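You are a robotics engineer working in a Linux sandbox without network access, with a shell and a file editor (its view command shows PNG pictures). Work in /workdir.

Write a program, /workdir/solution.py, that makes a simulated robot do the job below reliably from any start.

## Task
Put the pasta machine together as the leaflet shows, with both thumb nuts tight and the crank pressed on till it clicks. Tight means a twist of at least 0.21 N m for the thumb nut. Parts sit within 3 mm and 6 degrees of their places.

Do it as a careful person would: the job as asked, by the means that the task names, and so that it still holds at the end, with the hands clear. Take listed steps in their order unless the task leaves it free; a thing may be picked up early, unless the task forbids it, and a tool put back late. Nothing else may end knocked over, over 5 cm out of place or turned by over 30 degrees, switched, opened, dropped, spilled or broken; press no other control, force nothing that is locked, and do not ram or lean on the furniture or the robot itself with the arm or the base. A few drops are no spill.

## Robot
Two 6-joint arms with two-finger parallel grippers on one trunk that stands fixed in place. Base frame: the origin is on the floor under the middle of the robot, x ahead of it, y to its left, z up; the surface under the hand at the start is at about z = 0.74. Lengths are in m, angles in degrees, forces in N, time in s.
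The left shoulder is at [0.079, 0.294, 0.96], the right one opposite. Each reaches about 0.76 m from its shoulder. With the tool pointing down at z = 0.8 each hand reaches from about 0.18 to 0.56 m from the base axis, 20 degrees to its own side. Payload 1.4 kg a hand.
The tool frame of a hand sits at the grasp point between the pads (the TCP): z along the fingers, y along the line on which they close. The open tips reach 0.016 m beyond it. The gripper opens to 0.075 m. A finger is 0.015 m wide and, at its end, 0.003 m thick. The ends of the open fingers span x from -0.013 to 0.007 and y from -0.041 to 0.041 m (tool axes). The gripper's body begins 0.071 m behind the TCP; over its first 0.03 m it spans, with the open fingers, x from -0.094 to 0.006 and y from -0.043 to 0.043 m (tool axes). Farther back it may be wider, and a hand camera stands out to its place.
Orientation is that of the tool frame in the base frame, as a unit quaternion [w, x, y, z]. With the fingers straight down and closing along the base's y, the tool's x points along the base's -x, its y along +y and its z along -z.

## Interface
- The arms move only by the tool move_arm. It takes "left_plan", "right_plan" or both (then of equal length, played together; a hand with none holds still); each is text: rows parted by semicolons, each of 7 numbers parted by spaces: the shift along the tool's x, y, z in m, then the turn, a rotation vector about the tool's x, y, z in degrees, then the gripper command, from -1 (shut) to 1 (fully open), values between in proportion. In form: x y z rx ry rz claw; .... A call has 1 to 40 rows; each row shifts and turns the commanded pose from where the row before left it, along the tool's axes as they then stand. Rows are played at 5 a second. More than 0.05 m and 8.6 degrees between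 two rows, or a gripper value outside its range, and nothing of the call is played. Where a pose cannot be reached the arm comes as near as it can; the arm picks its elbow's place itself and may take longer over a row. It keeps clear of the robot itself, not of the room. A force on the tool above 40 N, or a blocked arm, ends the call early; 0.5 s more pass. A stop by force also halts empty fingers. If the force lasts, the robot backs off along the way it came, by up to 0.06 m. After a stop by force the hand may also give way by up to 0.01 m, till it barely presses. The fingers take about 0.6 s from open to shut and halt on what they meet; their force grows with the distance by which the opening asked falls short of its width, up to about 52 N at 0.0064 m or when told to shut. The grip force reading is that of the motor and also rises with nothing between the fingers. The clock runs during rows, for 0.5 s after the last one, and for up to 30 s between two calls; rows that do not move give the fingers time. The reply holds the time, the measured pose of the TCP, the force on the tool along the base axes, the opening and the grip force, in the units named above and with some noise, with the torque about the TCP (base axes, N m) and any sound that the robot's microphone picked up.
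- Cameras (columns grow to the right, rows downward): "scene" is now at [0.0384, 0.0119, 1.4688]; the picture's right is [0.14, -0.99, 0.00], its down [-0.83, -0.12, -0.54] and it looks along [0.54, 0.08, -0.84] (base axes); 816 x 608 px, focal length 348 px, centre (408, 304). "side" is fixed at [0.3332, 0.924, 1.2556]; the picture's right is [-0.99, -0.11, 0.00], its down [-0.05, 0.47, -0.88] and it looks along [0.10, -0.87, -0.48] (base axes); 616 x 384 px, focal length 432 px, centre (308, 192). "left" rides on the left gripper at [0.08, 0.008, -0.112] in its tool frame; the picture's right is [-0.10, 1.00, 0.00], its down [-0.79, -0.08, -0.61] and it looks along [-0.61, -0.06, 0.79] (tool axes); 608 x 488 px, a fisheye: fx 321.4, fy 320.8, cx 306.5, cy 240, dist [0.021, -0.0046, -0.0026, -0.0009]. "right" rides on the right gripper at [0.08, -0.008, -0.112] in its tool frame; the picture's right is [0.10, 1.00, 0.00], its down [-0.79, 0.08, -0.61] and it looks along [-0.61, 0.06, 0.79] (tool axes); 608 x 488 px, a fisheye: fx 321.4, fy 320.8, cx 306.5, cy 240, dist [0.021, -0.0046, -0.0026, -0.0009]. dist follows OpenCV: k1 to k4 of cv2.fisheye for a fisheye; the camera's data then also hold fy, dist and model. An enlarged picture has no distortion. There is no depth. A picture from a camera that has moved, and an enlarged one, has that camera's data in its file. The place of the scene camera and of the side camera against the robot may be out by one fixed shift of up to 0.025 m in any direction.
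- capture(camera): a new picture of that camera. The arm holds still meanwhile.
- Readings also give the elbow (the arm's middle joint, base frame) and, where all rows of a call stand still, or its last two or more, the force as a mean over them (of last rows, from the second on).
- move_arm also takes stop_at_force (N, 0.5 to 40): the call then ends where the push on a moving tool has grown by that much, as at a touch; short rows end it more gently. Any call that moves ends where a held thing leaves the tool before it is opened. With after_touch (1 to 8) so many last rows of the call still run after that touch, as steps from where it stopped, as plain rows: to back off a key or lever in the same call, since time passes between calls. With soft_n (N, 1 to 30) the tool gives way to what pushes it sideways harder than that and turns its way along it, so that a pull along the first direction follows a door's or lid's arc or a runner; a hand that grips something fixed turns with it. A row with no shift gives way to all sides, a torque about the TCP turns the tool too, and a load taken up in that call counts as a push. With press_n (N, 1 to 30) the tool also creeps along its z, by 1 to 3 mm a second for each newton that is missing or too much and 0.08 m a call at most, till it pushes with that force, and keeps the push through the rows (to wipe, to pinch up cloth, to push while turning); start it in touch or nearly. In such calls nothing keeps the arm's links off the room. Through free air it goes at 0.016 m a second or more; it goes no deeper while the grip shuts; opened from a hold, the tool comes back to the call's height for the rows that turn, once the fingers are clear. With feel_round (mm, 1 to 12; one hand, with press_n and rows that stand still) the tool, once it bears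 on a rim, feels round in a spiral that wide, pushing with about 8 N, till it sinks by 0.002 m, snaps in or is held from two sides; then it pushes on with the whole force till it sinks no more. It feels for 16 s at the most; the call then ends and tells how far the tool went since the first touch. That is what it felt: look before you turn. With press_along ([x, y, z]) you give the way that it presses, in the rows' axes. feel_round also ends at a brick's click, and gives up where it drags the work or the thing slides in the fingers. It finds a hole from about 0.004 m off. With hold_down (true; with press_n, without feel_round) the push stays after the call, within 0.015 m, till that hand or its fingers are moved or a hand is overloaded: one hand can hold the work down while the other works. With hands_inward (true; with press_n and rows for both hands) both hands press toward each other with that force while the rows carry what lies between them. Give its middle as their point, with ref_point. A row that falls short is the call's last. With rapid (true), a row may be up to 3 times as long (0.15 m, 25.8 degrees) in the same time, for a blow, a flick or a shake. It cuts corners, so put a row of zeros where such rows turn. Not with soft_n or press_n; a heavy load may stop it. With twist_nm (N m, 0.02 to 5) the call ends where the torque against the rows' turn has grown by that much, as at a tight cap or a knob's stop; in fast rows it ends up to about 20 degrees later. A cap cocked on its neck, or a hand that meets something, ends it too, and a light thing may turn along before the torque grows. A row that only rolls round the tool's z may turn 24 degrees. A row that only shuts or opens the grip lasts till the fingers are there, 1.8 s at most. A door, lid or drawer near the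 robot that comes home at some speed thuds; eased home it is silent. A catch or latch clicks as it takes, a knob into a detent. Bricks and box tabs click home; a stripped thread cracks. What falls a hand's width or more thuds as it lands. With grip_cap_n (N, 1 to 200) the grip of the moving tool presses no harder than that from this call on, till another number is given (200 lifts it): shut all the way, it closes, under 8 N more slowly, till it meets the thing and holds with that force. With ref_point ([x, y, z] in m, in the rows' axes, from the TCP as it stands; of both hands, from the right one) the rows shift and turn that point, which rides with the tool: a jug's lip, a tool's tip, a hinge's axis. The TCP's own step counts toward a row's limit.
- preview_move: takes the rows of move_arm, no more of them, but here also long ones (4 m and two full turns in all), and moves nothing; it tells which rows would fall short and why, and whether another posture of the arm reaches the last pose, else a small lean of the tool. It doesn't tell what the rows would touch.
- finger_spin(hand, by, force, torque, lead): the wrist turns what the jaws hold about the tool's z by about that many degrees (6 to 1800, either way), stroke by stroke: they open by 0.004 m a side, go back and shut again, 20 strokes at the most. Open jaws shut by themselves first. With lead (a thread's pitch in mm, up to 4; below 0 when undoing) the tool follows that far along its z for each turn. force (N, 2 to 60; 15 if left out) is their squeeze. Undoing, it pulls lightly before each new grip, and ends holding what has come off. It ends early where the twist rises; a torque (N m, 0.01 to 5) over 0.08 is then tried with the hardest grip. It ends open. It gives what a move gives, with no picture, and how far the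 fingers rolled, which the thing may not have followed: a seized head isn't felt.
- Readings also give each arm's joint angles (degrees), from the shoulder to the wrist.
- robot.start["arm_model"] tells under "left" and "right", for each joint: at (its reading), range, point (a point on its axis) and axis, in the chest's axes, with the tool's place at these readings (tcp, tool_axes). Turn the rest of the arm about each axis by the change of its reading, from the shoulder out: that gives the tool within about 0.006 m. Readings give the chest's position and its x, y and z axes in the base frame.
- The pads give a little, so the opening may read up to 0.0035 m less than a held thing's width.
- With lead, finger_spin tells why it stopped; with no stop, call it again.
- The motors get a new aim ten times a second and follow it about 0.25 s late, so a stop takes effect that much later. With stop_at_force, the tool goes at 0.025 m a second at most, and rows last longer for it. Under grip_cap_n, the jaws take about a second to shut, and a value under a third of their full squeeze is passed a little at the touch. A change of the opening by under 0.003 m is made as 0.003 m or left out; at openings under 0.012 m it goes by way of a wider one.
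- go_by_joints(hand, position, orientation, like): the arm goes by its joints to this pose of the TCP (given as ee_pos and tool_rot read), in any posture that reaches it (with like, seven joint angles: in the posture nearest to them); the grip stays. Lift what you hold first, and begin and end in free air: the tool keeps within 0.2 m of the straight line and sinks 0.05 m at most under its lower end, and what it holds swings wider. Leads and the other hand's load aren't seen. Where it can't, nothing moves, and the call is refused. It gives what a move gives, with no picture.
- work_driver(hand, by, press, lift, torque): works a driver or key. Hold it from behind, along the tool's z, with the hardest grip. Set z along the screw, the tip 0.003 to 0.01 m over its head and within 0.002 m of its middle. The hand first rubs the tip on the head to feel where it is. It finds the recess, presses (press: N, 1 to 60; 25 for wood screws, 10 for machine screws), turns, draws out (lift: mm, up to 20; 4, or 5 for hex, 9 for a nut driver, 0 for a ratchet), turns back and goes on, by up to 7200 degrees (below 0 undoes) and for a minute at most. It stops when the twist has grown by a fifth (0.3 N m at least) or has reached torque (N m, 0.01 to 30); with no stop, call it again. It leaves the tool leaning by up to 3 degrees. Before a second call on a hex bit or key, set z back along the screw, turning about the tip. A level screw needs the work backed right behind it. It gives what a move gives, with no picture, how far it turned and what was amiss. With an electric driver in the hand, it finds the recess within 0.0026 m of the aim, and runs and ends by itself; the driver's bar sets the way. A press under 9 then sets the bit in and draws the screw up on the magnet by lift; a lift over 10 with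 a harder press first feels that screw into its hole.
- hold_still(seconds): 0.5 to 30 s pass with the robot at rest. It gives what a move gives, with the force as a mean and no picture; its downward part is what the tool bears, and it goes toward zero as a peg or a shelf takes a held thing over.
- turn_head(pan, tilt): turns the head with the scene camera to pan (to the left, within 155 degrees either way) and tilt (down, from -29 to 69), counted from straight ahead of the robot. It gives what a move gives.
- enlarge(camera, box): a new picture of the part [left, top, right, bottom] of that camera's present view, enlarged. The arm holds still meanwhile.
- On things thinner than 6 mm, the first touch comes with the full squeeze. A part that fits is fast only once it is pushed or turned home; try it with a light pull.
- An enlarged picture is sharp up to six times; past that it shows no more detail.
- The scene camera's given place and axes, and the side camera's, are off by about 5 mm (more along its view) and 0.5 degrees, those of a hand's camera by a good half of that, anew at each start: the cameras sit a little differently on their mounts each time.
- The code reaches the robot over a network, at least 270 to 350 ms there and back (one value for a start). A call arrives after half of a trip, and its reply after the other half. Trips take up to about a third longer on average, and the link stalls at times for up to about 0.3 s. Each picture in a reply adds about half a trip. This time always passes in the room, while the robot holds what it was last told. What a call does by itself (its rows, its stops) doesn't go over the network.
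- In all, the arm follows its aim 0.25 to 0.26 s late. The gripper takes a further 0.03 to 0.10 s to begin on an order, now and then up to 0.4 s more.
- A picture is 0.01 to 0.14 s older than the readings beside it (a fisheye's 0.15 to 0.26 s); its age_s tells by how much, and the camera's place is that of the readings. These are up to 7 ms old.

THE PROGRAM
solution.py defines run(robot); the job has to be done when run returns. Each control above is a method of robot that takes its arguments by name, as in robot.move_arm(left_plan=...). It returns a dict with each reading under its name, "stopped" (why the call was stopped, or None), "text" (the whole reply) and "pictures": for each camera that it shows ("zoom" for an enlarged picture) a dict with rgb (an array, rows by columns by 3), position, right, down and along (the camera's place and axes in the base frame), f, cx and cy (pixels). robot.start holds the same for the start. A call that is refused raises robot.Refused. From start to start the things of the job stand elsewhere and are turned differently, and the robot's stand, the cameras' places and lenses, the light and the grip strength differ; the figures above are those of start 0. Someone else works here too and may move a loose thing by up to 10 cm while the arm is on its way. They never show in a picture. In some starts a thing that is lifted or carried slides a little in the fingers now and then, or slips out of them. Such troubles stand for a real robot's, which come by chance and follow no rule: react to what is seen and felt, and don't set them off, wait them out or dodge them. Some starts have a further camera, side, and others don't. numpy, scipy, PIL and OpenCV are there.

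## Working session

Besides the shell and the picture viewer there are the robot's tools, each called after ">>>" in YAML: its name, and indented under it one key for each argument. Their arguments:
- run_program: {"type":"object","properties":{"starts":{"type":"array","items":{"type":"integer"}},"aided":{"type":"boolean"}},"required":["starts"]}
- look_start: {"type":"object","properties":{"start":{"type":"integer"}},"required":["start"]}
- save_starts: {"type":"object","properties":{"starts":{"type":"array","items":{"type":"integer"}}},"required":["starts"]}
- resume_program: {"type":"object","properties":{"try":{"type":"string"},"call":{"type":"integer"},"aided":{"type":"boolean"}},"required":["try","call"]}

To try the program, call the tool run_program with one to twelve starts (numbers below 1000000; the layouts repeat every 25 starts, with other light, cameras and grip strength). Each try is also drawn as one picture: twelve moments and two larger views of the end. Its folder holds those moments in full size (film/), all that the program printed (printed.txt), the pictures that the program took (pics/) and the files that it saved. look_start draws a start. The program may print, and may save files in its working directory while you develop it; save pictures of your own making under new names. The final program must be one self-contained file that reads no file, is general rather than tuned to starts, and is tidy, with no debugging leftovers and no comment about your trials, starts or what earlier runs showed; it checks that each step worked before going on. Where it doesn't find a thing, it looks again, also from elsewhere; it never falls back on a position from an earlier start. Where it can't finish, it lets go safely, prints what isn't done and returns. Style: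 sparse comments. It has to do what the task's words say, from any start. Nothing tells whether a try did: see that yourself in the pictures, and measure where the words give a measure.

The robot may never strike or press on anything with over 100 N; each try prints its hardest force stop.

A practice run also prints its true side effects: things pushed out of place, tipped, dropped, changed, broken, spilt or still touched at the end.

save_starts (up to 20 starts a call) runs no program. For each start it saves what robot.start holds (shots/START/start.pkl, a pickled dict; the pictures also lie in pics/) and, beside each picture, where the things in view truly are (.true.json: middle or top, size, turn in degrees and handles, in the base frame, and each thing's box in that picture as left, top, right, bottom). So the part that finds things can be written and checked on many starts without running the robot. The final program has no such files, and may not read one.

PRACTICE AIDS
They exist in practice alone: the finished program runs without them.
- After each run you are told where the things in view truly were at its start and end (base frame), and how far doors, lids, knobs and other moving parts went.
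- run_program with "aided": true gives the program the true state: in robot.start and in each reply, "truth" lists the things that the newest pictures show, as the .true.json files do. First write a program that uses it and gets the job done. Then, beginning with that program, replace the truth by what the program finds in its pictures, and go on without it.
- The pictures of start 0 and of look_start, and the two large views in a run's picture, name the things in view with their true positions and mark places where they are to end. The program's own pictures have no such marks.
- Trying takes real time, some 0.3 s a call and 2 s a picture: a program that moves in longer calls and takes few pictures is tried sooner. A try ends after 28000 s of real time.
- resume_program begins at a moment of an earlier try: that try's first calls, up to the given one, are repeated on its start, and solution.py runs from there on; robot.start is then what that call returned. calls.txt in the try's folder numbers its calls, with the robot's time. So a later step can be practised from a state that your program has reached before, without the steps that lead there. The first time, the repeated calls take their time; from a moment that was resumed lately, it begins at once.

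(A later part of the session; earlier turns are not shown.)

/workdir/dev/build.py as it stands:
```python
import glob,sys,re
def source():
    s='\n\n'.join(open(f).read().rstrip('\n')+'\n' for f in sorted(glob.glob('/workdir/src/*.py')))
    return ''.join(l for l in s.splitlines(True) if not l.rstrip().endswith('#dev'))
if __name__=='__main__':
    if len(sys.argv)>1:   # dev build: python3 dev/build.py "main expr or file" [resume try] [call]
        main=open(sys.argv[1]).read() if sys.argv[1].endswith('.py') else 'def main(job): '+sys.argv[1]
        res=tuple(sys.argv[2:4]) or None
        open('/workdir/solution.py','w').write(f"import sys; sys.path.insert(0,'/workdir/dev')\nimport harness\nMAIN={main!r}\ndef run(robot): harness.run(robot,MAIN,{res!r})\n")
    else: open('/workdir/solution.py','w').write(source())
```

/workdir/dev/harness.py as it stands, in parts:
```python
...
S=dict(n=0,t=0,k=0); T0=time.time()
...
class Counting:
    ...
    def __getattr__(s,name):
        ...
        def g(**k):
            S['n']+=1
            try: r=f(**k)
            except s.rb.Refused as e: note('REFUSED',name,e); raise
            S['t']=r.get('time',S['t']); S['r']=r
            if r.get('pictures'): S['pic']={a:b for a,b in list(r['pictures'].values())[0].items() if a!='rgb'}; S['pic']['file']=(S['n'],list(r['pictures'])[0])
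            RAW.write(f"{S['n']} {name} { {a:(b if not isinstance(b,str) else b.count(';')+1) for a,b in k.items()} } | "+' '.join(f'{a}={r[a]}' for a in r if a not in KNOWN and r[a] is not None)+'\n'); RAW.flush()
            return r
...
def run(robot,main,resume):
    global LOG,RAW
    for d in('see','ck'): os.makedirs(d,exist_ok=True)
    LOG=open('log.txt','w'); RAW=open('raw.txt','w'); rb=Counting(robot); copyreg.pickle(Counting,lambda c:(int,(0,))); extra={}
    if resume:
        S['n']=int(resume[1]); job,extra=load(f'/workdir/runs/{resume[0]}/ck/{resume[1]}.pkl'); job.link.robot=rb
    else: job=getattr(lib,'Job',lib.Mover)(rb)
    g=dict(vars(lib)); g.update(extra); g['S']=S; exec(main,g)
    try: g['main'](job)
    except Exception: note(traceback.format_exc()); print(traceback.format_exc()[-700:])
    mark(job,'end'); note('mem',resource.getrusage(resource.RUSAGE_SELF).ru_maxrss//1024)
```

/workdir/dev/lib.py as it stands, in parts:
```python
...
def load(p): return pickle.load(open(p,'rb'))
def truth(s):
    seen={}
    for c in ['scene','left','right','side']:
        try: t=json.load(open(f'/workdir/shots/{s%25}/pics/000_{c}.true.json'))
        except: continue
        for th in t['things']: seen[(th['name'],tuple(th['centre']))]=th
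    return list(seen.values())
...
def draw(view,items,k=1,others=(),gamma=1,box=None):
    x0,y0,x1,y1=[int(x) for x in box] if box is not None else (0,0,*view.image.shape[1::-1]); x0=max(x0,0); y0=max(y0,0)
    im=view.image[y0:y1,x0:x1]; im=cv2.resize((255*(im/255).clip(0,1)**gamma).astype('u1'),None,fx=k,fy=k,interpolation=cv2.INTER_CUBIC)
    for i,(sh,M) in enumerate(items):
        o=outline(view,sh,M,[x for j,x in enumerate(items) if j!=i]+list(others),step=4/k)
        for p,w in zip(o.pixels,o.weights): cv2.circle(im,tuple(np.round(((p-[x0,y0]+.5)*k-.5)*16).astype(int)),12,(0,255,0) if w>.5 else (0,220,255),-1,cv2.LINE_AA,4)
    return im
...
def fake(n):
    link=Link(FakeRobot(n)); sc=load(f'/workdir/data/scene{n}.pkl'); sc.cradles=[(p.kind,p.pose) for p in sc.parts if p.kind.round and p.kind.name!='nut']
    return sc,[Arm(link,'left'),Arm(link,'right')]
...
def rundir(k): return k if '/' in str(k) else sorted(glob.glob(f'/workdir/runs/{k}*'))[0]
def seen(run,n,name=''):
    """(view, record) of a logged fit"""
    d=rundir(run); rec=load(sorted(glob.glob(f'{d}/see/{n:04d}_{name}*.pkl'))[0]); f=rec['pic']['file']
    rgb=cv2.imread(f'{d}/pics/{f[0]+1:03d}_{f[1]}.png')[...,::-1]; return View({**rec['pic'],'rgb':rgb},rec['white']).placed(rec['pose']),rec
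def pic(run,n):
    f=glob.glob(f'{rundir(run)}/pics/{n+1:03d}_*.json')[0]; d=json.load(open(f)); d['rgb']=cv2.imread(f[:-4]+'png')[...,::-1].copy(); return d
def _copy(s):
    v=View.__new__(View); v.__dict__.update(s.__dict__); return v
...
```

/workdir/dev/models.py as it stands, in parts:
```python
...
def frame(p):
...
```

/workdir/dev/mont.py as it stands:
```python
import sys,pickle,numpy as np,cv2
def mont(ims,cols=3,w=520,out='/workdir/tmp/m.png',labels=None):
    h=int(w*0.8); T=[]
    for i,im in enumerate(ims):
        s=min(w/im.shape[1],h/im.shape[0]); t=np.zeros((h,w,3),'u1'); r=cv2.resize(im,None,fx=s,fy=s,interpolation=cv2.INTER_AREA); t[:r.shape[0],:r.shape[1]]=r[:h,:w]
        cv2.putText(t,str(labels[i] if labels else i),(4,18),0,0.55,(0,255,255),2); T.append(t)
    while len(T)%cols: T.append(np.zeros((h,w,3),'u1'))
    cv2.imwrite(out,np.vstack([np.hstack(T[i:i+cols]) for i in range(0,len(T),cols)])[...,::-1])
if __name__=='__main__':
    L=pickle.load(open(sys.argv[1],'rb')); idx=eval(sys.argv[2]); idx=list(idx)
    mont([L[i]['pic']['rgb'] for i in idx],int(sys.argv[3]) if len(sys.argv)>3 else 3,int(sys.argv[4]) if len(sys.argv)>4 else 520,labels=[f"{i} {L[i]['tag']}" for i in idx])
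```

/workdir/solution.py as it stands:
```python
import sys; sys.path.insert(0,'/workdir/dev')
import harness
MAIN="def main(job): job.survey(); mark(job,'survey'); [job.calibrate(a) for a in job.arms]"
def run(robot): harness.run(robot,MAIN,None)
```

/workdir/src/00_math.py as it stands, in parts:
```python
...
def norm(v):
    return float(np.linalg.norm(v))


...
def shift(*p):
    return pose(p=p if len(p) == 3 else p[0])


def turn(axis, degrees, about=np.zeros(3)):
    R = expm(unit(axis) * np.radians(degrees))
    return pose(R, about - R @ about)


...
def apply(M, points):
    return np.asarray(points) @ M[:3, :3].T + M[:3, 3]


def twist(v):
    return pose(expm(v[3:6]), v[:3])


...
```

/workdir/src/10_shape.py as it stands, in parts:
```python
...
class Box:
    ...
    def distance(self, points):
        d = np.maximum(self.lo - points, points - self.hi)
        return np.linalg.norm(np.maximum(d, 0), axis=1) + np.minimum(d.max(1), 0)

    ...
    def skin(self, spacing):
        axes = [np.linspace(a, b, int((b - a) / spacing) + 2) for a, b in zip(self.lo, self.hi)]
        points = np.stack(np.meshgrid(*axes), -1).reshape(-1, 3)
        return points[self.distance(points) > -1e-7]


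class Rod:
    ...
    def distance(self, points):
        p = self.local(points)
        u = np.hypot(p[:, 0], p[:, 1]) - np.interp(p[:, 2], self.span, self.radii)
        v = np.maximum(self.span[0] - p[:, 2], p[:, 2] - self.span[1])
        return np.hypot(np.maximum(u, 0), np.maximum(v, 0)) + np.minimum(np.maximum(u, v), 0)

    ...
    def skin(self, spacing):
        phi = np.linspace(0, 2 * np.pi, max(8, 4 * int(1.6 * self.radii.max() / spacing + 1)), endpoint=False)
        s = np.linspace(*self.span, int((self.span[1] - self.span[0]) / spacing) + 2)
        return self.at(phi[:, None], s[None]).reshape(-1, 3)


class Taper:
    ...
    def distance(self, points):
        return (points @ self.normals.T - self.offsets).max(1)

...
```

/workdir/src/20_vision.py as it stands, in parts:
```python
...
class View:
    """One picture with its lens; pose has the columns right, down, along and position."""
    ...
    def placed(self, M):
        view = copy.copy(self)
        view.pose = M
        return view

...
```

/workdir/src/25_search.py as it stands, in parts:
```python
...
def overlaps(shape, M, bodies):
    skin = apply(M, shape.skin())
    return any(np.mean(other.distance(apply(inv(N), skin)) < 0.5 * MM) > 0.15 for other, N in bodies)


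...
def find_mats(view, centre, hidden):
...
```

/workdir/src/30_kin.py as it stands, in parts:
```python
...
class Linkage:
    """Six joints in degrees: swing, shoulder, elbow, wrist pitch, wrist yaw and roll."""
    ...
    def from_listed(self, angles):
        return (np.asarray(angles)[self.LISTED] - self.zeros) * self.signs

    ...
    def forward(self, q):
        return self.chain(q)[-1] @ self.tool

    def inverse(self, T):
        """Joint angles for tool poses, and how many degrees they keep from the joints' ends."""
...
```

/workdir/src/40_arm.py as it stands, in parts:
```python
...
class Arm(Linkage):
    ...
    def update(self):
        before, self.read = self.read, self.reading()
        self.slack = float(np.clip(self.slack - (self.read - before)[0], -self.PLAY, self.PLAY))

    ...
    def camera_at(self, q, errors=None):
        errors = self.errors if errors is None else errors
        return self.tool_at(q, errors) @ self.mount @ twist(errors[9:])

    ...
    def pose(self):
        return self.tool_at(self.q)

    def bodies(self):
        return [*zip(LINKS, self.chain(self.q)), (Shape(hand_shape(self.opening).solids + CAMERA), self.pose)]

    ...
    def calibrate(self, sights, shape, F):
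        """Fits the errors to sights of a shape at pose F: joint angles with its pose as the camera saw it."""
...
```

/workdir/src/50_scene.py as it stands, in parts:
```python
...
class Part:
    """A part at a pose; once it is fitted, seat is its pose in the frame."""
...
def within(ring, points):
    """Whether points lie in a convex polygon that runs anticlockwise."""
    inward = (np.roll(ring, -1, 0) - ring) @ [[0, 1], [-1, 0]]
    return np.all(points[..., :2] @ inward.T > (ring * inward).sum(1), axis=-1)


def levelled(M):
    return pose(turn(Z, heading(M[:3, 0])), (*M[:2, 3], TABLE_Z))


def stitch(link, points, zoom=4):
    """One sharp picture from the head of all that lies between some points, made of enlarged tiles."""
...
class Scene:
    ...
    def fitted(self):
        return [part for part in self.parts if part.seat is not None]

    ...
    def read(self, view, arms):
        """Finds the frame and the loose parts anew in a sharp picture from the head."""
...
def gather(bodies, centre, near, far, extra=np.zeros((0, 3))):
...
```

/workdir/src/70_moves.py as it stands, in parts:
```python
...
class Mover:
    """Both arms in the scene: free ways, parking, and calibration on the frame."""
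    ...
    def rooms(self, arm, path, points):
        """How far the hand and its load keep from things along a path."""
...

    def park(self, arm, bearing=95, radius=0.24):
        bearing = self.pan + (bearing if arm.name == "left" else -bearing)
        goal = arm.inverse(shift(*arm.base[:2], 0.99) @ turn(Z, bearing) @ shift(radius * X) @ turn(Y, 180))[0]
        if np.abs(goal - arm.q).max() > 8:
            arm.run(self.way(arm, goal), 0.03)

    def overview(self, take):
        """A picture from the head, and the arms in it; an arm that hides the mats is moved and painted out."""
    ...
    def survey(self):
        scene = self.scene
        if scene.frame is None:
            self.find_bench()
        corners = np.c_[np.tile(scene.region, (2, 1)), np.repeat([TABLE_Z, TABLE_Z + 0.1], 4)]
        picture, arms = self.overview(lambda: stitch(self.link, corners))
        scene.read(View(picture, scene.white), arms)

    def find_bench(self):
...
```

>>> run_program:
  starts: [0,4,23]

```text
start 0: the program ran to its end; ended at 8 s after 3 calls; force stops 0; side effects: none; picture: runs/015_start0/film.png
truly, at the start (base frame, m): pasta machine frame middle [0.523, 0.063, 0.823], turned -84.0 degrees; drive roller middle [0.452, 0.382, 0.769], turned 1.0 degrees; smooth roller middle [0.514, 0.39, 0.769], turned 1.0 degrees; grooved roller middle [0.576, 0.391, 0.769], turned 1.0 degrees; grooved roller middle [0.638, 0.392, 0.769], turned 1.0 degrees; gear middle [0.372, 0.493, 0.764], turned 1.0 degrees; gear middle [0.373, 0.441, 0.764], turned 1.0 degrees; gear middle [0.374, 0.389, 0.764], turned 1.0 degrees; gear middle [0.375, 0.337, 0.764], turned 1.0 degrees; bearing block middle [0.562, -0.267, 0.763], turned -104.0 degrees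; bearing block middle [0.412, -0.158, 0.763], turned 140.0 degrees; bearing block middle [0.34, -0.199, 0.763], turned 123.0 degrees; bearing block middle [0.35, -0.097, 0.754], turned 16.0 degrees; keeper bar middle [0.611, -0.121, 0.756], turned -117.0 degrees; keeper bar middle [0.674, -0.321, 0.756], turned 156.0 degrees; feed table middle [0.482, -0.18, 0.763], turned -90.0 degrees
truly, at the end (base frame, m): pasta machine frame middle [0.523, 0.063, 0.823], turned -84.0 degrees; drive roller middle [0.452, 0.382, 0.769], turned 1.0 degrees; smooth roller middle [0.514, 0.39, 0.769], turned 1.0 degrees; grooved roller middle [0.576, 0.391, 0.769], turned 1.0 degrees; grooved roller middle [0.638, 0.392, 0.769], turned 1.0 degrees; gear middle [0.372, 0.493, 0.764], turned 1.0 degrees; gear middle [0.373, 0.441, 0.764], turned 1.0 degrees; gear middle [0.374, 0.389, 0.764], turned 1.0 degrees; gear middle [0.375, 0.337, 0.764], turned 1.0 degrees; bearing block middle [0.562, -0.267, 0.763], turned -104.0 degrees; bearing block middle [0.412, -0.158, 0.763], turned 140.0 degrees; bearing block middle [0.34, -0.199, 0.763], turned 123.0 degrees; bearing block middle [0.35, -0.097, 0.754], turned 16.0 degrees; keeper bar middle [0.611, -0.121, 0.756], turned -117.0 degrees; keeper bar middle [0.674, -0.321, 0.756], turned 156.0 degrees; feed table middle [0.482, -0.18, 0.763], turned -90.0 degrees
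ob)
         ~~~~~~~~~^^^^^
  File "<string>", line 1, in main
  File "/workdir/src/70_moves.py", line 88, in survey
    corners = np.c_[np.tile(scene.region, (2, 1)), np.repeat([TABLE_Z, TABLE_Z + 0.1], 4)]
              ~~~~~^^^^^^^^^^^^^^^^^^^^^^^^^^^^^^^^^^^^^^^^^^^^^^^^^^^^^^^^^^^^^^^^^^^^^^^
    res = self.concatenate(tuple(objs), axis=axis)
ValueError: all the input array dimensions except for the concatenation axis must match exactly, but along dimension 0, the array at index 0 has size 2 and the array at index 1 has size 8

start 4: the program ran to its end; ended at 12 s after 4 calls; force stops 0; side effects: none; picture: runs/015_start4/film.png
truly, at the start (base frame, m): pasta machine frame middle [0.378, 0.432, 0.823], turned -112.0 degrees; drive roller middle [0.055, 0.59, 0.769], turned 45.0 degrees; smooth roller middle [0.094, 0.639, 0.769], turned 45.0 degrees; grooved roller middle [0.138, 0.683, 0.769], turned 45.0 degrees; grooved roller middle [0.182, 0.727, 0.769], turned 45.0 degrees; gear middle [-0.079, 0.614, 0.764], turned 45.0 degrees; gear middle [-0.042, 0.577, 0.764], turned 45.0 degrees; gear middle [-0.005, 0.541, 0.764], turned 45.0 degrees; gear middle [0.031, 0.504, 0.764], turned 45.0 degrees; bearing block middle [0.449, 0.156, 0.763], turned 173.0 degrees; bearing block middle [0.408, 0.104, 0.763], turned -118.0 degrees; bearing block middle [0.632, 0.263, 0.763], turned -99.0 degrees; bearing block middle [0.402, 0.197, 0.763], turned -13.0 degrees; keeper bar middle [0.529, 0.324, 0.756], turned -45.0 degrees; keeper bar middle [0.577, 0.276, 0.756], turned -45.0 degrees; feed table middle [0.468, 0.214, 0.763], turned -45.0 degrees
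truly, at the end (base frame, m): pasta machine frame middle [0.378, 0.432, 0.823], turned -112.0 degrees; drive roller middle [0.055, 0.59, 0.769], turned 45.0 degrees; smooth roller middle [0.094, 0.639, 0.769], turned 45.0 degrees; grooved roller middle [0.138, 0.683, 0.769], turned 45.0 degrees; grooved roller middle [0.182, 0.727, 0.769], turned 45.0 degrees; gear middle [-0.079, 0.614, 0.764], turned 45.0 degrees; gear middle [-0.042, 0.577, 0.764], turned 45.0 degrees; gear middle [-0.005, 0.541, 0.764], turned 45.0 degrees; gear middle [0.031, 0.504, 0.764], turned 45.0 degrees; bearing block middle [0.449, 0.156, 0.763], turned 173.0 degrees; bearing block middle [0.408, 0.104, 0.763], turned -118.0 degrees; bearing block middle [0.632, 0.263, 0.763], turned -99.0 degrees; bearing block middle [0.402, 0.197, 0.763], turned -13.0 degrees; keeper bar middle [0.529, 0.324, 0.756], turned -45.0 degrees; keeper bar middle [0.577, 0.276, 0.756], turned -45.0 degrees; feed table middle [0.468, 0.214, 0.763], turned -45.0 degrees
    ~~~~~~~~~~~~~~~^^
  File "/workdir/src/70_moves.py", line 98, in find_bench
    if self.scene.find_bench(self.overview(lambda: self.link.picture("scene"))[0]):
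                             ~~~~~~~~~~~~~^^^^^^^^^^^^^^^^^^^^^^^^^^^^^^^^^^^^
  File "/workdir/src/70_moves.py", line 77, in overview
    self.park(arm, -60, 0.44)
    ~~~~~~~~~^^^^^^^^^^^^^^^^
  File "/workdir/src/70_moves.py", line 60, in park
    arm.run(self.way(arm, goal), 0.03)
    ~~~~~~~^^^^^^^^^^^^^^^^^^^^^^^^^^^
  File "/workdir/src/40_arm.py", line 138, in run
    raise Trouble(f"the {self.name} arm was stopped: {stopped}")
lib.Trouble: the left arm was stopped: left hand out of reach, approached as far as the arm can

start 23: the program ran to its end; ended at 9 s after 3 calls; force stops 0; side effects: none; picture: runs/015_start23/film.png
truly, at the start (base frame, m): pasta machine frame middle [0.36, 0.008, 0.823], turned 2.0 degrees; drive roller middle [0.356, 0.279, 0.769], turned 0.0 degrees; smooth roller middle [0.418, 0.285, 0.769], turned 0.0 degrees; grooved roller middle [0.48, 0.285, 0.769], turned 0.0 degrees; grooved roller middle [0.542, 0.285, 0.769], turned 0.0 degrees; gear middle [0.278, 0.39, 0.764], turned 0.0 degrees; gear middle [0.278, 0.338, 0.764], turned 0.0 degrees; gear middle [0.278, 0.286, 0.764], turned 0.0 degrees; gear middle [0.278, 0.234, 0.764], turned 0.0 degrees; bearing block middle [0.212, -0.372, 0.751], turned -87.0 degrees; bearing block middle [0.239, -0.273, 0.763], turned 154.0 degrees; bearing block middle [0.328, -0.195, 0.754], turned 91.0 degrees; bearing block middle [0.326, -0.38, 0.763], turned -164.0 degrees; keeper bar middle [0.528, -0.279, 0.756], turned -76.0 degrees; keeper bar middle [0.503, -0.331, 0.756], turned -86.0 degrees; feed table middle [0.381, -0.336, 0.762], turned -87.0 degrees
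truly, at the end (base frame, m): pasta machine frame middle [0.36, 0.008, 0.823], turned 2.0 degrees; drive roller middle [0.356, 0.279, 0.769], turned 0.0 degrees; smooth roller middle [0.418, 0.285, 0.769], turned 0.0 degrees; grooved roller middle [0.48, 0.285, 0.769], turned 0.0 degrees; grooved roller middle [0.542, 0.285, 0.769], turned 0.0 degrees; gear middle [0.278, 0.39, 0.764], turned 0.0 degrees; gear middle [0.278, 0.338, 0.764], turned 0.0 degrees; gear middle [0.278, 0.286, 0.764], turned 0.0 degrees; gear middle [0.278, 0.234, 0.764], turned 0.0 degrees; bearing block middle [0.212, -0.372, 0.751], turned -87.0 degrees; bearing block middle [0.239, -0.273, 0.763], turned 154.0 degrees; bearing block middle [0.328, -0.195, 0.754], turned 91.0 degrees; bearing block middle [0.326, -0.38, 0.763], turned -164.0 degrees; keeper bar middle [0.528, -0.279, 0.756], turned -76.0 degrees; keeper bar middle [0.503, -0.331, 0.756], turned -86.0 degrees; feed table middle [0.381, -0.336, 0.762], turned -87.0 degrees
ob)
         ~~~~~~~~~^^^^^
  File "<string>", line 1, in main
  File "/workdir/src/70_moves.py", line 88, in survey
    corners = np.c_[np.tile(scene.region, (2, 1)), np.repeat([TABLE_Z, TABLE_Z + 0.1], 4)]
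              ~~~~~^^^^^^^^^^^^^^^^^^^^^^^^^^^^^^^^^^^^^^^^^^^^^^^^^^^^^^^^^^^^^^^^^^^^^^^
    res = self.concatenate(tuple(objs), axis=axis)
ValueError: all the input array dimensions except for the concatenation axis must match exactly, but along dimension 0, the array at index 0 has size 2 and the array at index 1 has size 8
```

```bash
cd /workdir/dev; tail -2 ../runs/015_start4/raw.txt; python3 - <<'E'
from lib import *
sc,arms=fake(0); a=arms[0]
for r in (.24,.44): print(a.inverse(shift(*a.base[:2], 0.99) @ shift(r * X) @ turn(Y, 180)))
for q in ([0,-10,15,80,0,0],[0,-12,18,78,0,0],[0,22,-25,80,0,0],[0,25,-25,75,0,0]): print(a.forward(np.array(q))[:3,3]-[.06,.3,0])
E
```

```text
3 capture {'camera': 1} | taken=
4 move_arm {'left_plan': 26} | time=12.0 left hand out of reach, approached as far as the arm can=row 10 (row 10: joint 4 at its end (1 is at the shoulder); short by 0.011 m and 2.0 degrees) left joints allow a turn about the tool's z of=[120.0, -120.0]
(array([ 0.    ,  2.5717,  9.6975, 77.7308,  0.    ,  0.    ]), array(10.2692))
(array([  0.    ,  59.7774, -76.2392, 106.4619,   0.    ,   0.    ]), array(-90.))
[0.2006 0.     1.0152]
[0.1964 0.     1.0087]
[0.3716 0.     1.0335]
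[0.3963 0.     1.0158]
```

```bash
cd /workdir; python3 - <<'E'
s=open('src/70_moves.py').read()
s=s.replace('''    def park(self, arm, bearing=95, radius=0.24):
        bearing = self.pan + (bearing if arm.name == "left" else -bearing)
        goal = arm.inverse(shift(*arm.base[:2], 0.99) @ turn(Z, bearing) @ shift(radius * X) @ turn(Y, 180))[0]
''','''    def park(self, arm, bearing=95, fold=(0, 12, 76)):
        goal = np.array([self.pan + (bearing if arm.name == "left" else -bearing), *fold, 0, 0])
''')
s=s.replace("self.park(arm, -60, 0.44)","self.park(arm, -60, (27, -25, 72))")
s=s.replace('''        scene = self.scene
        if scene.frame is None:
            self.find_bench()
        corners = np.c_[np.tile(scene.region, (2, 1)), np.repeat([TABLE_Z, TABLE_Z + 0.1], 4)]
        picture, arms = self.overview(lambda: stitch(self.link, corners))
        scene.read(View(picture, scene.white), arms)''','''        if self.scene.frame is None:
            self.find_bench()
        corners = np.c_[np.tile(self.scene.region, (2, 1)), np.repeat([TABLE_Z, TABLE_Z + 0.1], 4)]
        picture, arms = self.overview(lambda: stitch(self.link, corners))
        self.scene.read(View(picture, self.scene.white), arms)''')
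open('src/70_moves.py','w').write(s)
E
cat > dev/fakesim.py <<'E'
"""kinematic stand-in for the robot with stubbed vision: catches logic errors offline. usage: fakesim.py layout main"""
import lib, traceback
from lib import *
cv2.setNumThreads(1)
class Sim:
    class Refused(Exception): pass
    def __init__(s,n):
        s.start=load(f'/workdir/shots/{n}/start.pkl'); s.truth=load(f'/workdir/data/scene{n}.pkl'); s.r={k:v for k,v in s.start.items() if k!='pictures'}
        s.L={h:Linkage(s.start,h) for h in('left','right')}; s.q={h:s.L[h].from_listed(s.start[h+'_joint angles']) for h in s.L}; s.held={}; s.gap={h:.075 for h in s.L}; s.n=0; s.t=0
        s.frame=Part(KINDS['frame'],s.truth.frame); s.things=[s.frame]+s.truth.parts; s.cmd={h:s.L[h].forward(s.q[h]) for h in s.L}; s.worst=[]
    def out(s,**k):
        s.n+=1
        for h,L in s.L.items():
            T=L.forward(s.q[h]); a=np.zeros(7); a[L.LISTED]=s.q[h]*L.signs+L.zeros
            s.r.update({h+'_ee_pos':T[:3,3],h+'_tool_rot':np.roll(Rotation.from_matrix(T[:3,:3]).as_quat(),1),h+'_joint angles':a,h+'_finger_gap':s.gap[h]})
        return {**s.r,'stopped':None,'text':'','time':s.t,**k}
    def move_arm(s,**k):
        extra={}
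        for h,L in s.L.items():
            rows=[np.array(r.split(),float) for r in k.get(h+'_plan','').split(';') if r.strip()]; assert len(rows)<=40; s.t+=.2*len(rows)+.4
            for r in rows:
                assert norm(r[:3])<=.05*(1+2*k.get('rapid',0)) and norm(r[3:6])<=8.6*(1+2*k.get('rapid',0)), r
                s.cmd[h]=s.cmd[h]@twist(np.r_[r[:3],np.radians(r[3:6])]); q,m=L.inverse(s.cmd[h])
                if m<-.5: extra['out of reach']=1; print('REACH',s.n,q); s.cmd[h]=L.forward(s.q[h]); break
                if 'stop_at_force' in k or 'press_n' in k or s.contact(h,q): continue
                s.q[h]=q; T=s.cmd[h]; want=(r[6]+1)/2*.075
                if h in s.held:
                    p,rel=s.held[h]; old=p.pose; p.pose=T@rel
                    if p is s.frame:
                        p.pose=levelled(p.pose)
                        for o in s.things[1:]:
                            if FRAME.bound.distance(apply(inv(old),[o.middle]))[0]<0: o.pose=p.pose@inv(old)@o.pose
                    if want>s.gap[h]+.001: del s.held[h]; s.gap[h]=want
                    continue
                for p in s.things if want<s.gap[h] else ():
                    P=apply(inv(T)@p.pose,p.kind.shape.skin(2*MM)); P=P[(np.abs(P[:,0])<.007)&(P[:,2]<.016)&(P[:,2]>-.02)&(np.abs(P[:,1])<s.gap[h]/2)]
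                    if len(P) and np.ptp(P[:,1])>want: s.gap[h]=np.ptp(P[:,1])-.001; s.held[h]=(p,shift(0,-(P[:,1].max()+P[:,1].min())/2,0)@inv(T)@p.pose); break
                else: s.gap[h]=want
        return s.out(**extra)
    def contact(s,h,q): return False
    def hold_still(s,seconds): s.t+=seconds; return s.out()
    def finger_spin(s,hand,**k): s.held.pop(hand,0); s.gap[hand]+=.008; return s.out(stopped='twist',text='the twist rose')
    def capture(s,camera): return s.out(pictures={camera:s.start['pictures'][camera]})
    def enlarge(s,camera,box): return s.out(pictures={'zoom':s.start['pictures'][camera]})
def install(sim,job):
    def nearest(view,shape,M):
        W=np.eye(4)
        for a in job.arms:
            if gap(view.pose,inv(a.pose)@a.camera_at(a.q))[0]<1e-4: W=inv(a.pose)
        c=[(norm(apply(W,p.middle)-apply(M,shape.middle)),i) for i,p in enumerate(sim.things) if p.kind.shape is shape]; d,i=min(c); p=sim.things[i]
        return Fit(p.kind.nearest(W@p.pose,M),.8,9,np.eye(6)*1e8) if d<.02 else Fit(M,.1,0,np.eye(6))
    lib.refine=lib.fit=lambda view,shape,M,*a,**k: nearest(view,shape,M)
    lib.agreement=lambda *a: .9
    def search(view,kind,count,region,floor,known,tilt=8):
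        return [(.8,p.pose) for p in sim.things if p.kind is kind and within(region,p.middle) and not overlaps(kind.shape,p.pose,known)]
    lib.search=search; lib.stitch=lambda link,c: link.picture('scene')
    def bench(sc,p):
        for k in('frame','eye','white','bench','region','mats','fixtures'): setattr(sc,k,getattr(sim.truth,k))
        return True
    Scene.find_bench=bench
    def table(sc,view,arms):
        sc.cloth=sim.truth.cloth; P=gather(sc.bodies(),sc.frame[:3,3],0,1); sc.spots=[(xy,min(r,np.linalg.norm(P[:,:2]-xy,axis=1).min())) for xy,r in sim.truth.spots]
    Scene.map_table=table; Mover.balance=lambda s,a:None
def go(n,main,verbose=1):
    import harness
    sim=Sim(n); job=getattr(lib,'Job',Mover)(sim); install(sim,job); lib.show=lib.show_survey=lib.mark=lambda *a,**k:None
    log=open(f'/workdir/tmp/fake{n}.txt','w'); lib.note=lambda *a:(log.write(f'{sim.n} '+' '.join(map(harness.fmt,a))+'\n'),log.flush()); t=time.time()
    g=dict(vars(lib)); g['job']=job; g['sim']=sim
    try: exec(main,g)
    except Exception: print(n,traceback.format_exc()[-900:])
    print(n,'calls',sim.n,'simtime',round(sim.t),'cpu',round(time.time()-t),'fitted',len(job.scene.fitted()),flush=True)
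def _go(n): go(n,sys.argv[2] if len(sys.argv)>2 else 'job.assemble()')
if __name__=='__main__':
    from multiprocessing import Pool
    Pool(2,maxtasksperchild=1).map(_go,eval(sys.argv[1]),1)
E
cd dev; python3 fakesim.py "[0,7]" "job.survey(); [job.calibrate(a) for a in job.arms]"; cat ../tmp/fake0.txt
```

```text
0 Traceback (most recent call last):
  File "/workdir/dev/fakesim.py", line 69, in go
    try: exec(main,g)
         ~~~~^^^^^^^^
  File "<string>", line 1, in <module>
  File "/workdir/src/70_moves.py", line 130, in calibrate
    self.travel(arm, q, 0.02)
    ~~~~~~~~~~~^^^^^^^^^^^^^^
  File "/workdir/src/70_moves.py", line 53, in travel
    self.park(other)
    ~~~~~~~~~^^^^^^^
  File "/workdir/src/70_moves.py", line 59, in park
    arm.run(self.way(arm, goal), 0.03)
            ~~~~~~~~^^^^^^^^^^^
  File "/workdir/src/70_moves.py", line 47, in way
    raise Trouble(f"no free way for the {arm.name} arm")
lib.Trouble: no free way for the left arm

0 calls 28 simtime 31 cpu 1 fitted 0
7 calls 53 simtime 74 cpu 2 fitted 0
28 calibrated left 8 [0.00 0.00 0.00] [0.00 0.00 0.00 0.00 0.00 0.00] [0.00 0.00 0.00 0.00 0.00 0.00] [0.00 0.00 0.00 0.00 0.00 0.00 0.00 0.00]
```

```bash
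cd /workdir/dev; python3 - <<'E'
from fakesim import *
go(0,'''
try: job.survey(); [job.calibrate(a) for a in job.arms]
except Trouble:
    a=job.arms[0]; goal=np.array([95,0,12,76,0,0.]); path=np.linspace(a.q,goal,12); print(a.q, a.pose[:3,3])
    for b in job.scene.bodies()[:4]: print(b[0].size, job.rooms(a,path,gather([b],a.base,0,1.2)))
''')
E
```

```text
[-55.7777  30.3247 -11.5072  67.8409  36.597  101.8903] [0.4091 0.0244 0.9846]
0.33974254958718375 [0.03   0.03   0.038  0.0078 0.0134 0.022  0.0221 0.0234 0.029  0.0443 0.05   0.052 ]
0.9338848965477491 [0.006  0.006  0.021  0.021  0.021  0.021  0.021  0.0295 0.03   0.03   0.03   0.03  ]
0.516148234521828 [0.03   0.03   0.029  0.0212 0.021  0.006  0.009  0.021  0.021  0.021  0.0237 0.0295]
0.19043416841522953 [0.0506 0.025  0.021  0.0149 0.021  0.021  0.021  0.021  0.0215 0.0295 0.0467 0.052 ]
0 calls 28 simtime 31 cpu 1 fitted 0
```

```bash
cd /workdir; python3 - <<'E'
s=open('src/10_shape.py').read()
s=s.replace("        return (points @ self.normals.T - self.offsets).max(1)","        return np.maximum((points @ self.normals.T - self.offsets).max(1), Box.distance(self, points))")
open('src/10_shape.py','w').write(s)
E
cd dev;  python3 fakesim.py "[0,7,13,19]" "job.survey(); [job.calibrate(a) for a in job.arms]"; cd ..;  python3 dev/build.py "job.survey(); mark(job,'survey'); [job.calibrate(a) for a in job.arms]"
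```

```text
0 calls 53 simtime 66 cpu 1 fitted 0
7 calls 53 simtime 72 cpu 1 fitted 0
13 calls 53 simtime 67 cpu 1 fitted 0
19 calls 55 simtime 68 cpu 1 fitted 0
```

>>> run_program:
  starts: [0,4]

```text
start 0: the program ran to its end; ended at 118 s after 61 calls; force stops 0; side effects: none; picture: runs/016_start0/film.png
truly, at the start (base frame, m): pasta machine frame middle [0.523, 0.063, 0.823], turned -84.0 degrees; drive roller middle [0.452, 0.382, 0.769], turned 1.0 degrees; smooth roller middle [0.514, 0.39, 0.769], turned 1.0 degrees; grooved roller middle [0.576, 0.391, 0.769], turned 1.0 degrees; grooved roller middle [0.638, 0.392, 0.769], turned 1.0 degrees; gear middle [0.372, 0.493, 0.764], turned 1.0 degrees; gear middle [0.373, 0.441, 0.764], turned 1.0 degrees; gear middle [0.374, 0.389, 0.764], turned 1.0 degrees; gear middle [0.375, 0.337, 0.764], turned 1.0 degrees; bearing block middle [0.562, -0.267, 0.763], turned -104.0 degrees; bearing block middle [0.412, -0.158, 0.763], turned 140.0 degrees; bearing block middle [0.34, -0.199, 0.763], turned 123.0 degrees; bearing block middle [0.35, -0.097, 0.754], turned 16.0 degrees; keeper bar middle [0.611, -0.121, 0.756], turned -117.0 degrees; keeper bar middle [0.674, -0.321, 0.756], turned 156.0 degrees; feed table middle [0.482, -0.18, 0.763], turned -90.0 degrees
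truly, at the end (base frame, m): pasta machine frame middle [0.523, 0.063, 0.823], turned -84.0 degrees; drive roller middle [0.452, 0.382, 0.769], turned 1.0 degrees; smooth roller middle [0.514, 0.39, 0.769], turned 1.0 degrees; grooved roller middle [0.576, 0.391, 0.769], turned 1.0 degrees; grooved roller middle [0.638, 0.392, 0.769], turned 1.0 degrees; gear middle [0.372, 0.493, 0.764], turned 1.0 degrees; gear middle [0.373, 0.441, 0.764], turned 1.0 degrees; gear middle [0.374, 0.389, 0.764], turned 1.0 degrees; gear middle [0.375, 0.337, 0.764], turned 1.0 degrees; bearing block middle [0.562, -0.267, 0.763], turned -104.0 degrees; bearing block middle [0.412, -0.158, 0.763], turned 140.0 degrees; bearing block middle [0.34, -0.199, 0.763], turned 123.0 degrees; bearing block middle [0.35, -0.097, 0.754], turned 16.0 degrees; keeper bar middle [0.611, -0.121, 0.756], turned -117.0 degrees; keeper bar middle [0.674, -0.321, 0.756], turned 156.0 degrees; feed table middle [0.482, -0.18, 0.763], turned -90.0 degrees

start 4: the program ran to its end; ended at 45 s after 15 calls; force stops 0; side effects: none; picture: runs/016_start4/film.png
truly, at the start (base frame, m): pasta machine frame middle [0.378, 0.432, 0.823], turned -112.0 degrees; drive roller middle [0.055, 0.59, 0.769], turned 45.0 degrees; smooth roller middle [0.094, 0.639, 0.769], turned 45.0 degrees; grooved roller middle [0.138, 0.683, 0.769], turned 45.0 degrees; grooved roller middle [0.182, 0.727, 0.769], turned 45.0 degrees; gear middle [-0.079, 0.614, 0.764], turned 45.0 degrees; gear middle [-0.042, 0.577, 0.764], turned 45.0 degrees; gear middle [-0.005, 0.541, 0.764], turned 45.0 degrees; gear middle [0.031, 0.504, 0.764], turned 45.0 degrees; bearing block middle [0.449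, 0.156, 0.763], turned 173.0 degrees; bearing block middle [0.408, 0.104, 0.763], turned -118.0 degrees; bearing block middle [0.632, 0.263, 0.763], turned -99.0 degrees; bearing block middle [0.402, 0.197, 0.763], turned -13.0 degrees; keeper bar middle [0.529, 0.324, 0.756], turned -45.0 degrees; keeper bar middle [0.577, 0.276, 0.756], turned -45.0 degrees; feed table middle [0.468, 0.214, 0.763], turned -45.0 degrees
truly, at the end (base frame, m): pasta machine frame middle [0.378, 0.432, 0.823], turned -112.0 degrees; drive roller middle [0.055, 0.59, 0.769], turned 45.0 degrees; smooth roller middle [0.094, 0.639, 0.769], turned 45.0 degrees; grooved roller middle [0.138, 0.683, 0.769], turned 45.0 degrees; grooved roller middle [0.182, 0.727, 0.769], turned 45.0 degrees; gear middle [-0.079, 0.614, 0.764], turned 45.0 degrees; gear middle [-0.042, 0.577, 0.764], turned 45.0 degrees; gear middle [-0.005, 0.541, 0.764], turned 45.0 degrees; gear middle [0.031, 0.504, 0.764], turned 45.0 degrees; bearing block middle [0.449, 0.156, 0.763], turned 173.0 degrees; bearing block middle [0.408, 0.104, 0.763], turned -118.0 degrees; bearing block middle [0.632, 0.263, 0.763], turned -99.0 degrees; bearing block middle [0.402, 0.197, 0.763], turned -13.0 degrees; keeper bar middle [0.529, 0.324, 0.756], turned -45.0 degrees; keeper bar middle [0.577, 0.276, 0.756], turned -45.0 degrees; feed table middle [0.468, 0.214, 0.763], turned -45.0 degrees
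    self.find_bench()
    ~~~~~~~~~~~~~~~^^
  File "/workdir/src/70_moves.py", line 96, in find_bench
    if self.scene.find_bench(self.overview(lambda: self.link.picture("scene"))[0]):
                             ~~~~~~~~~~~~~^^^^^^^^^^^^^^^^^^^^^^^^^^^^^^^^^^^^
  File "/workdir/src/70_moves.py", line 64, in overview
    self.park(arm)
    ~~~~~~~~~^^^^^
  File "/workdir/src/70_moves.py", line 59, in park
    arm.run(self.way(arm, goal), 0.03)
    ~~~~~~~^^^^^^^^^^^^^^^^^^^^^^^^^^^
  File "/workdir/src/40_arm.py", line 138, in run
    raise Trouble(f"the {self.name} arm was stopped: {stopped}")
lib.Trouble: the left arm was stopped: left hand out of reach, approached as far as the arm can
```

```bash
cd /workdir; cat runs/016_start*/log.txt | cut -c1-260
```

```text
10 SURVEY [519.82 65.65] -84.35 guar0.59 groo0.39 groo0.39 feed0.83 keep0.62 keep0.49 driv0.50 smoo0.34 bloc0.77 bloc0.72 bloc0.71 bloc0.68 gear0.47 gear0.44 gear0.42 gear0.39 cran0.42 nut0.56 nut0.54
10 MARK survey t=7 real=31 cpu=18
13 white [86.92 97.69 96.84] [95.36 102.48 98.43] 165
14 SEE cal 0.56 (0.008662 1.21)
17 SEE cal 0.49 (0.001614 0.37)
20 SEE cal 0.55 (0.003029 0.50)
23 SEE cal 0.58 (0.005416 0.47)
26 SEE cal 0.59 (0.001195 0.33)
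29 SEE cal 0.58 (0.002523 0.47)
32 SEE cal 0.61 (0.001015 0.04838)
35 SEE cal 0.65 (0.002317 0.27)
35 calibrated left 8 [-0.86 1.10 2.46] [0.16 0.32 0.75 0.14 0.47 -0.24] [-2.47 -1.66 -2.28 6.60 -1.98 0.42] [1.90 2.02 2.19 1.09 1.25 2.60 0.81 2.52]
39 white [95.97 101.72 109.14] [95.36 102.48 98.43] 249
40 SEE cal 0.50 (0.009442 1.84)
43 SEE cal 0.51 (0.003583 0.34)
46 SEE cal 0.58 (0.003667 0.38)
49 SEE cal 0.50 (0.002347 0.61)
52 SEE cal 0.52 (0.002289 0.38)
55 SEE cal 0.52 (0.002553 0.51)
58 SEE cal 0.60 (0.002678 0.62)
61 SEE cal 0.50 (0.0006627 0.29)
61 calibrated right 8 [-4.72 1.44 -2.21] [-0.43 0.38 -0.01 -0.01 1.11 -2.04] [-1.42 0.37 2.45 -2.44 0.38 1.16] [2.31 1.86 1.73 2.34 2.53 3.60 2.51 1.44]
61 MARK end t=118 real=119 cpu=24
61 mem 536
15 Traceback (most recent call last):
  File "/workdir/dev/harness.py", line 44, in run
    try: g['main'](job)
         ~~~~~~~~~^^^^^
  File "<string>", line 1, in main
  File "/workdir/src/70_moves.py", line 85, in survey
    self.find_bench()
    ~~~~~~~~~~~~~~~^^
  File "/workdir/src/70_moves.py", line 96, in find_bench
    if self.scene.find_bench(self.overview(lambda: self.link.picture("scene"))[0]):
                             ~~~~~~~~~~~~~^^^^^^^^^^^^^^^^^^^^^^^^^^^^^^^^^^^^
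  File "/workdir/src/70_moves.py", line 64, in overview
    self.park(arm)
    ~~~~~~~~~^^^^^
  File "/workdir/src/70_moves.py", line 59, in park
    arm.run(self.way(arm, goal), 0.03)
    ~~~~~~~^^^^^^^^^^^^^^^^^^^^^^^^^^^
  File "/workdir/src/40_arm.py", line 138, in run
    raise Trouble(f"the {self.name} arm was stopped: {stopped}")
lib.Trouble: the left arm was stopped: left hand out of reach, approached as far as the arm can

15 MARK end t=45 real=42 cpu=6
15 mem 212
```

```bash
cd /workdir/dev; cut -c1-100 ../runs/016_start4/raw.txt | head -8; python3 - <<'E'
from lib import *
ims=[]
for n in (3,5):
    p=pic('016_start4',n); sc=Scene(); print(sc.find_bench(p)); v=View(p,sc.white)
    print([m[0] for m in find_mats(v,sc.frame[:2,3],sc.bodies())]); ims.append(draw(v,sc.bodies()+[(SHAPES['mat'],M) for M in sc.mats],gamma=.7))
ims+=[cv2.imread(f)[...,::-1] for f in sorted(glob.glob('../runs/016_start0/see/*cal.jpg'))[3:5]]
mont(ims,2,700)
E
```

```text
1 move_arm {'left_plan': 18} | time=4.3 left joints allow a turn about the tool's z of=[120.0, -40.0
2 move_arm {'right_plan': 17} | time=8.6 right joints allow a turn about the tool's z of=[120.0, -12
3 capture {'camera': 1} | taken=
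4 move_arm {'left_plan': 25} | time=15.0 left joints allow a turn about the tool's z of=[120.0, -120
5 capture {'camera': 1} | taken=
6 move_arm {'left_plan': 26} | time=22.6 left joints allow a turn about the tool's z of=[120.0, -40.
7 capture {'camera': 1} | taken=
8 move_arm {'left_plan': 26} | time=29.3 left joints allow a turn about the tool's z of=[120.0, -120
False
[0.7621421217918396, 0.47747328877449036]Traceback (most recent call last):
  File "<stdin>", line 4, in <module>
  File "/workdir/dev/lib.py", line 66, in pic
    f=glob.glob(f'{rundir(run)}/pics/{n+1:03d}_*.json')[0]; d=json.load(open(f)); d['rgb']=cv2.imread(f[:-4]+'png')[...,::-1].copy(); return d
      ~~~~~~~~~~~~~~~~~~~~~~~~~~~~~~~~~~~~~~~~~~~~~~~~~^^^
IndexError: list index out of range
```

View /workdir/tmp/m.png

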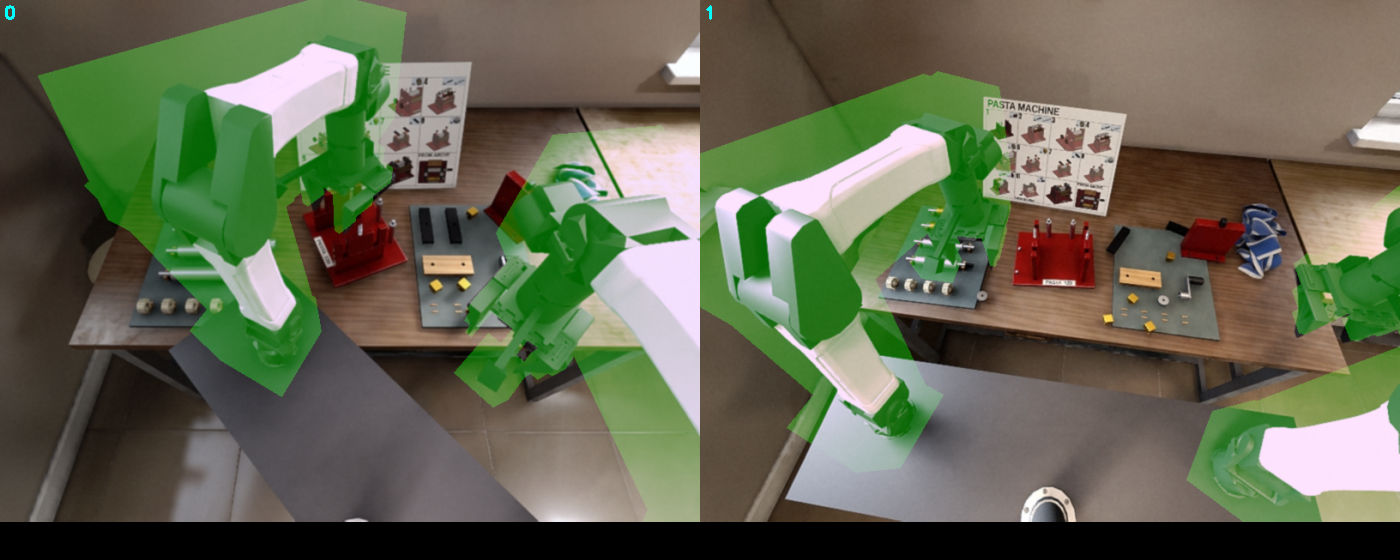

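```bash
cd /workdir/dev; rm -f ../tmp/m.png; ls ../runs/016_start4/pics | grep png | tail -7 | tr '\n' ' '; python3 - <<'E'
s=open('harness.py').read()
a=s.index("            if r.get('pictures'):"); b=s.index("            RAW.write")
s=s[:a]+"""            if r.get('pictures') and name in('capture','enlarge'):
                p=dict(list(r['pictures'].values())[0]); p['rgb']=cv2.imencode('.png',p['rgb'],[cv2.IMWRITE_PNG_COMPRESSION,1])[1]; pickle.dump(p,open(f"raw/{S['n']}.pkl",'wb')); S['pic']=S['n']
"""+s[b:]
s=s.replace("for d in('see','ck')","for d in('see','ck','raw')")
open('harness.py','w').write(s)
s=open('lib.py').read()
a=s.index("f=rec['pic']['file']"); b=s.index("def _copy")
s=s[:a]+"""return View(pic(d,rec['pic']),rec['white']).placed(rec['pose']),rec
def pic(run,n):
    d=load(f'{rundir(run)}/raw/{n}.pkl'); d['rgb']=cv2.imdecode(d['rgb'],1); return d
def filepic(f):
    d=json.load(open(f+'.json')); d['rgb']=cv2.imread(f+'.png')[...,::-1].copy(); return d
"""+s[b:]
open('lib.py','w').write(s)
E
python3 - <<'E'
from lib import *
ims=[]
for f in sorted(glob.glob('../runs/016_start4/pics/*scene.png'))[1:3]:
    p=filepic(f[:-4]); sc=Scene(); print(sc.find_bench(p)); v=View(p,sc.white); print(v.white)
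    print([m[0] for m in find_mats(v,sc.frame[:2,3],sc.bodies())]); ims.append(draw(v,sc.bodies()+[(SHAPES['mat'],M) for M in sc.mats],gamma=.7))
ims+=[cv2.imread(f)[...,::-1] for f in sorted(glob.glob('../runs/016_start0/see/*cal.jpg'))[3:5]]
mont(ims,2,700)
E
```

```text
000_scene.png 000_side.png 004_scene.png 007_scene.png 010_scene.png 013_scene.png 018_scene.png False
[64.0768 71.0389 71.6487]
[0.7621421217918396, 0.47747328877449036]
False
[52.3097 58.9598 59.5446]Traceback (most recent call last):
  File "<stdin>", line 5, in <module>
TypeError: 'NoneType' object is not subscriptable
```

View /workdir/tmp/m.png

```text
The path /workdir/tmp/m.png does not exist. Please provide a valid path.
```

```bash
cd /workdir/dev; python3 - <<'E'
from lib import *
ims=[]
for f in sorted(glob.glob('../runs/016_start4/pics/*scene.png'))[1:3]:
    p=filepic(f[:-4]); sc=Scene(); sc.find_bench(p); v=View(p,sc.white)
    ims.append(draw(v,sc.bodies()+[(SHAPES['mat'],M) for M in sc.mats],gamma=.7))
ims+=[cv2.imread(f)[...,::-1] for f in sorted(glob.glob('../runs/016_start0/see/*cal.jpg'))[3:5]]
mont(ims,2,700)
E
```

```text
(no output)
```

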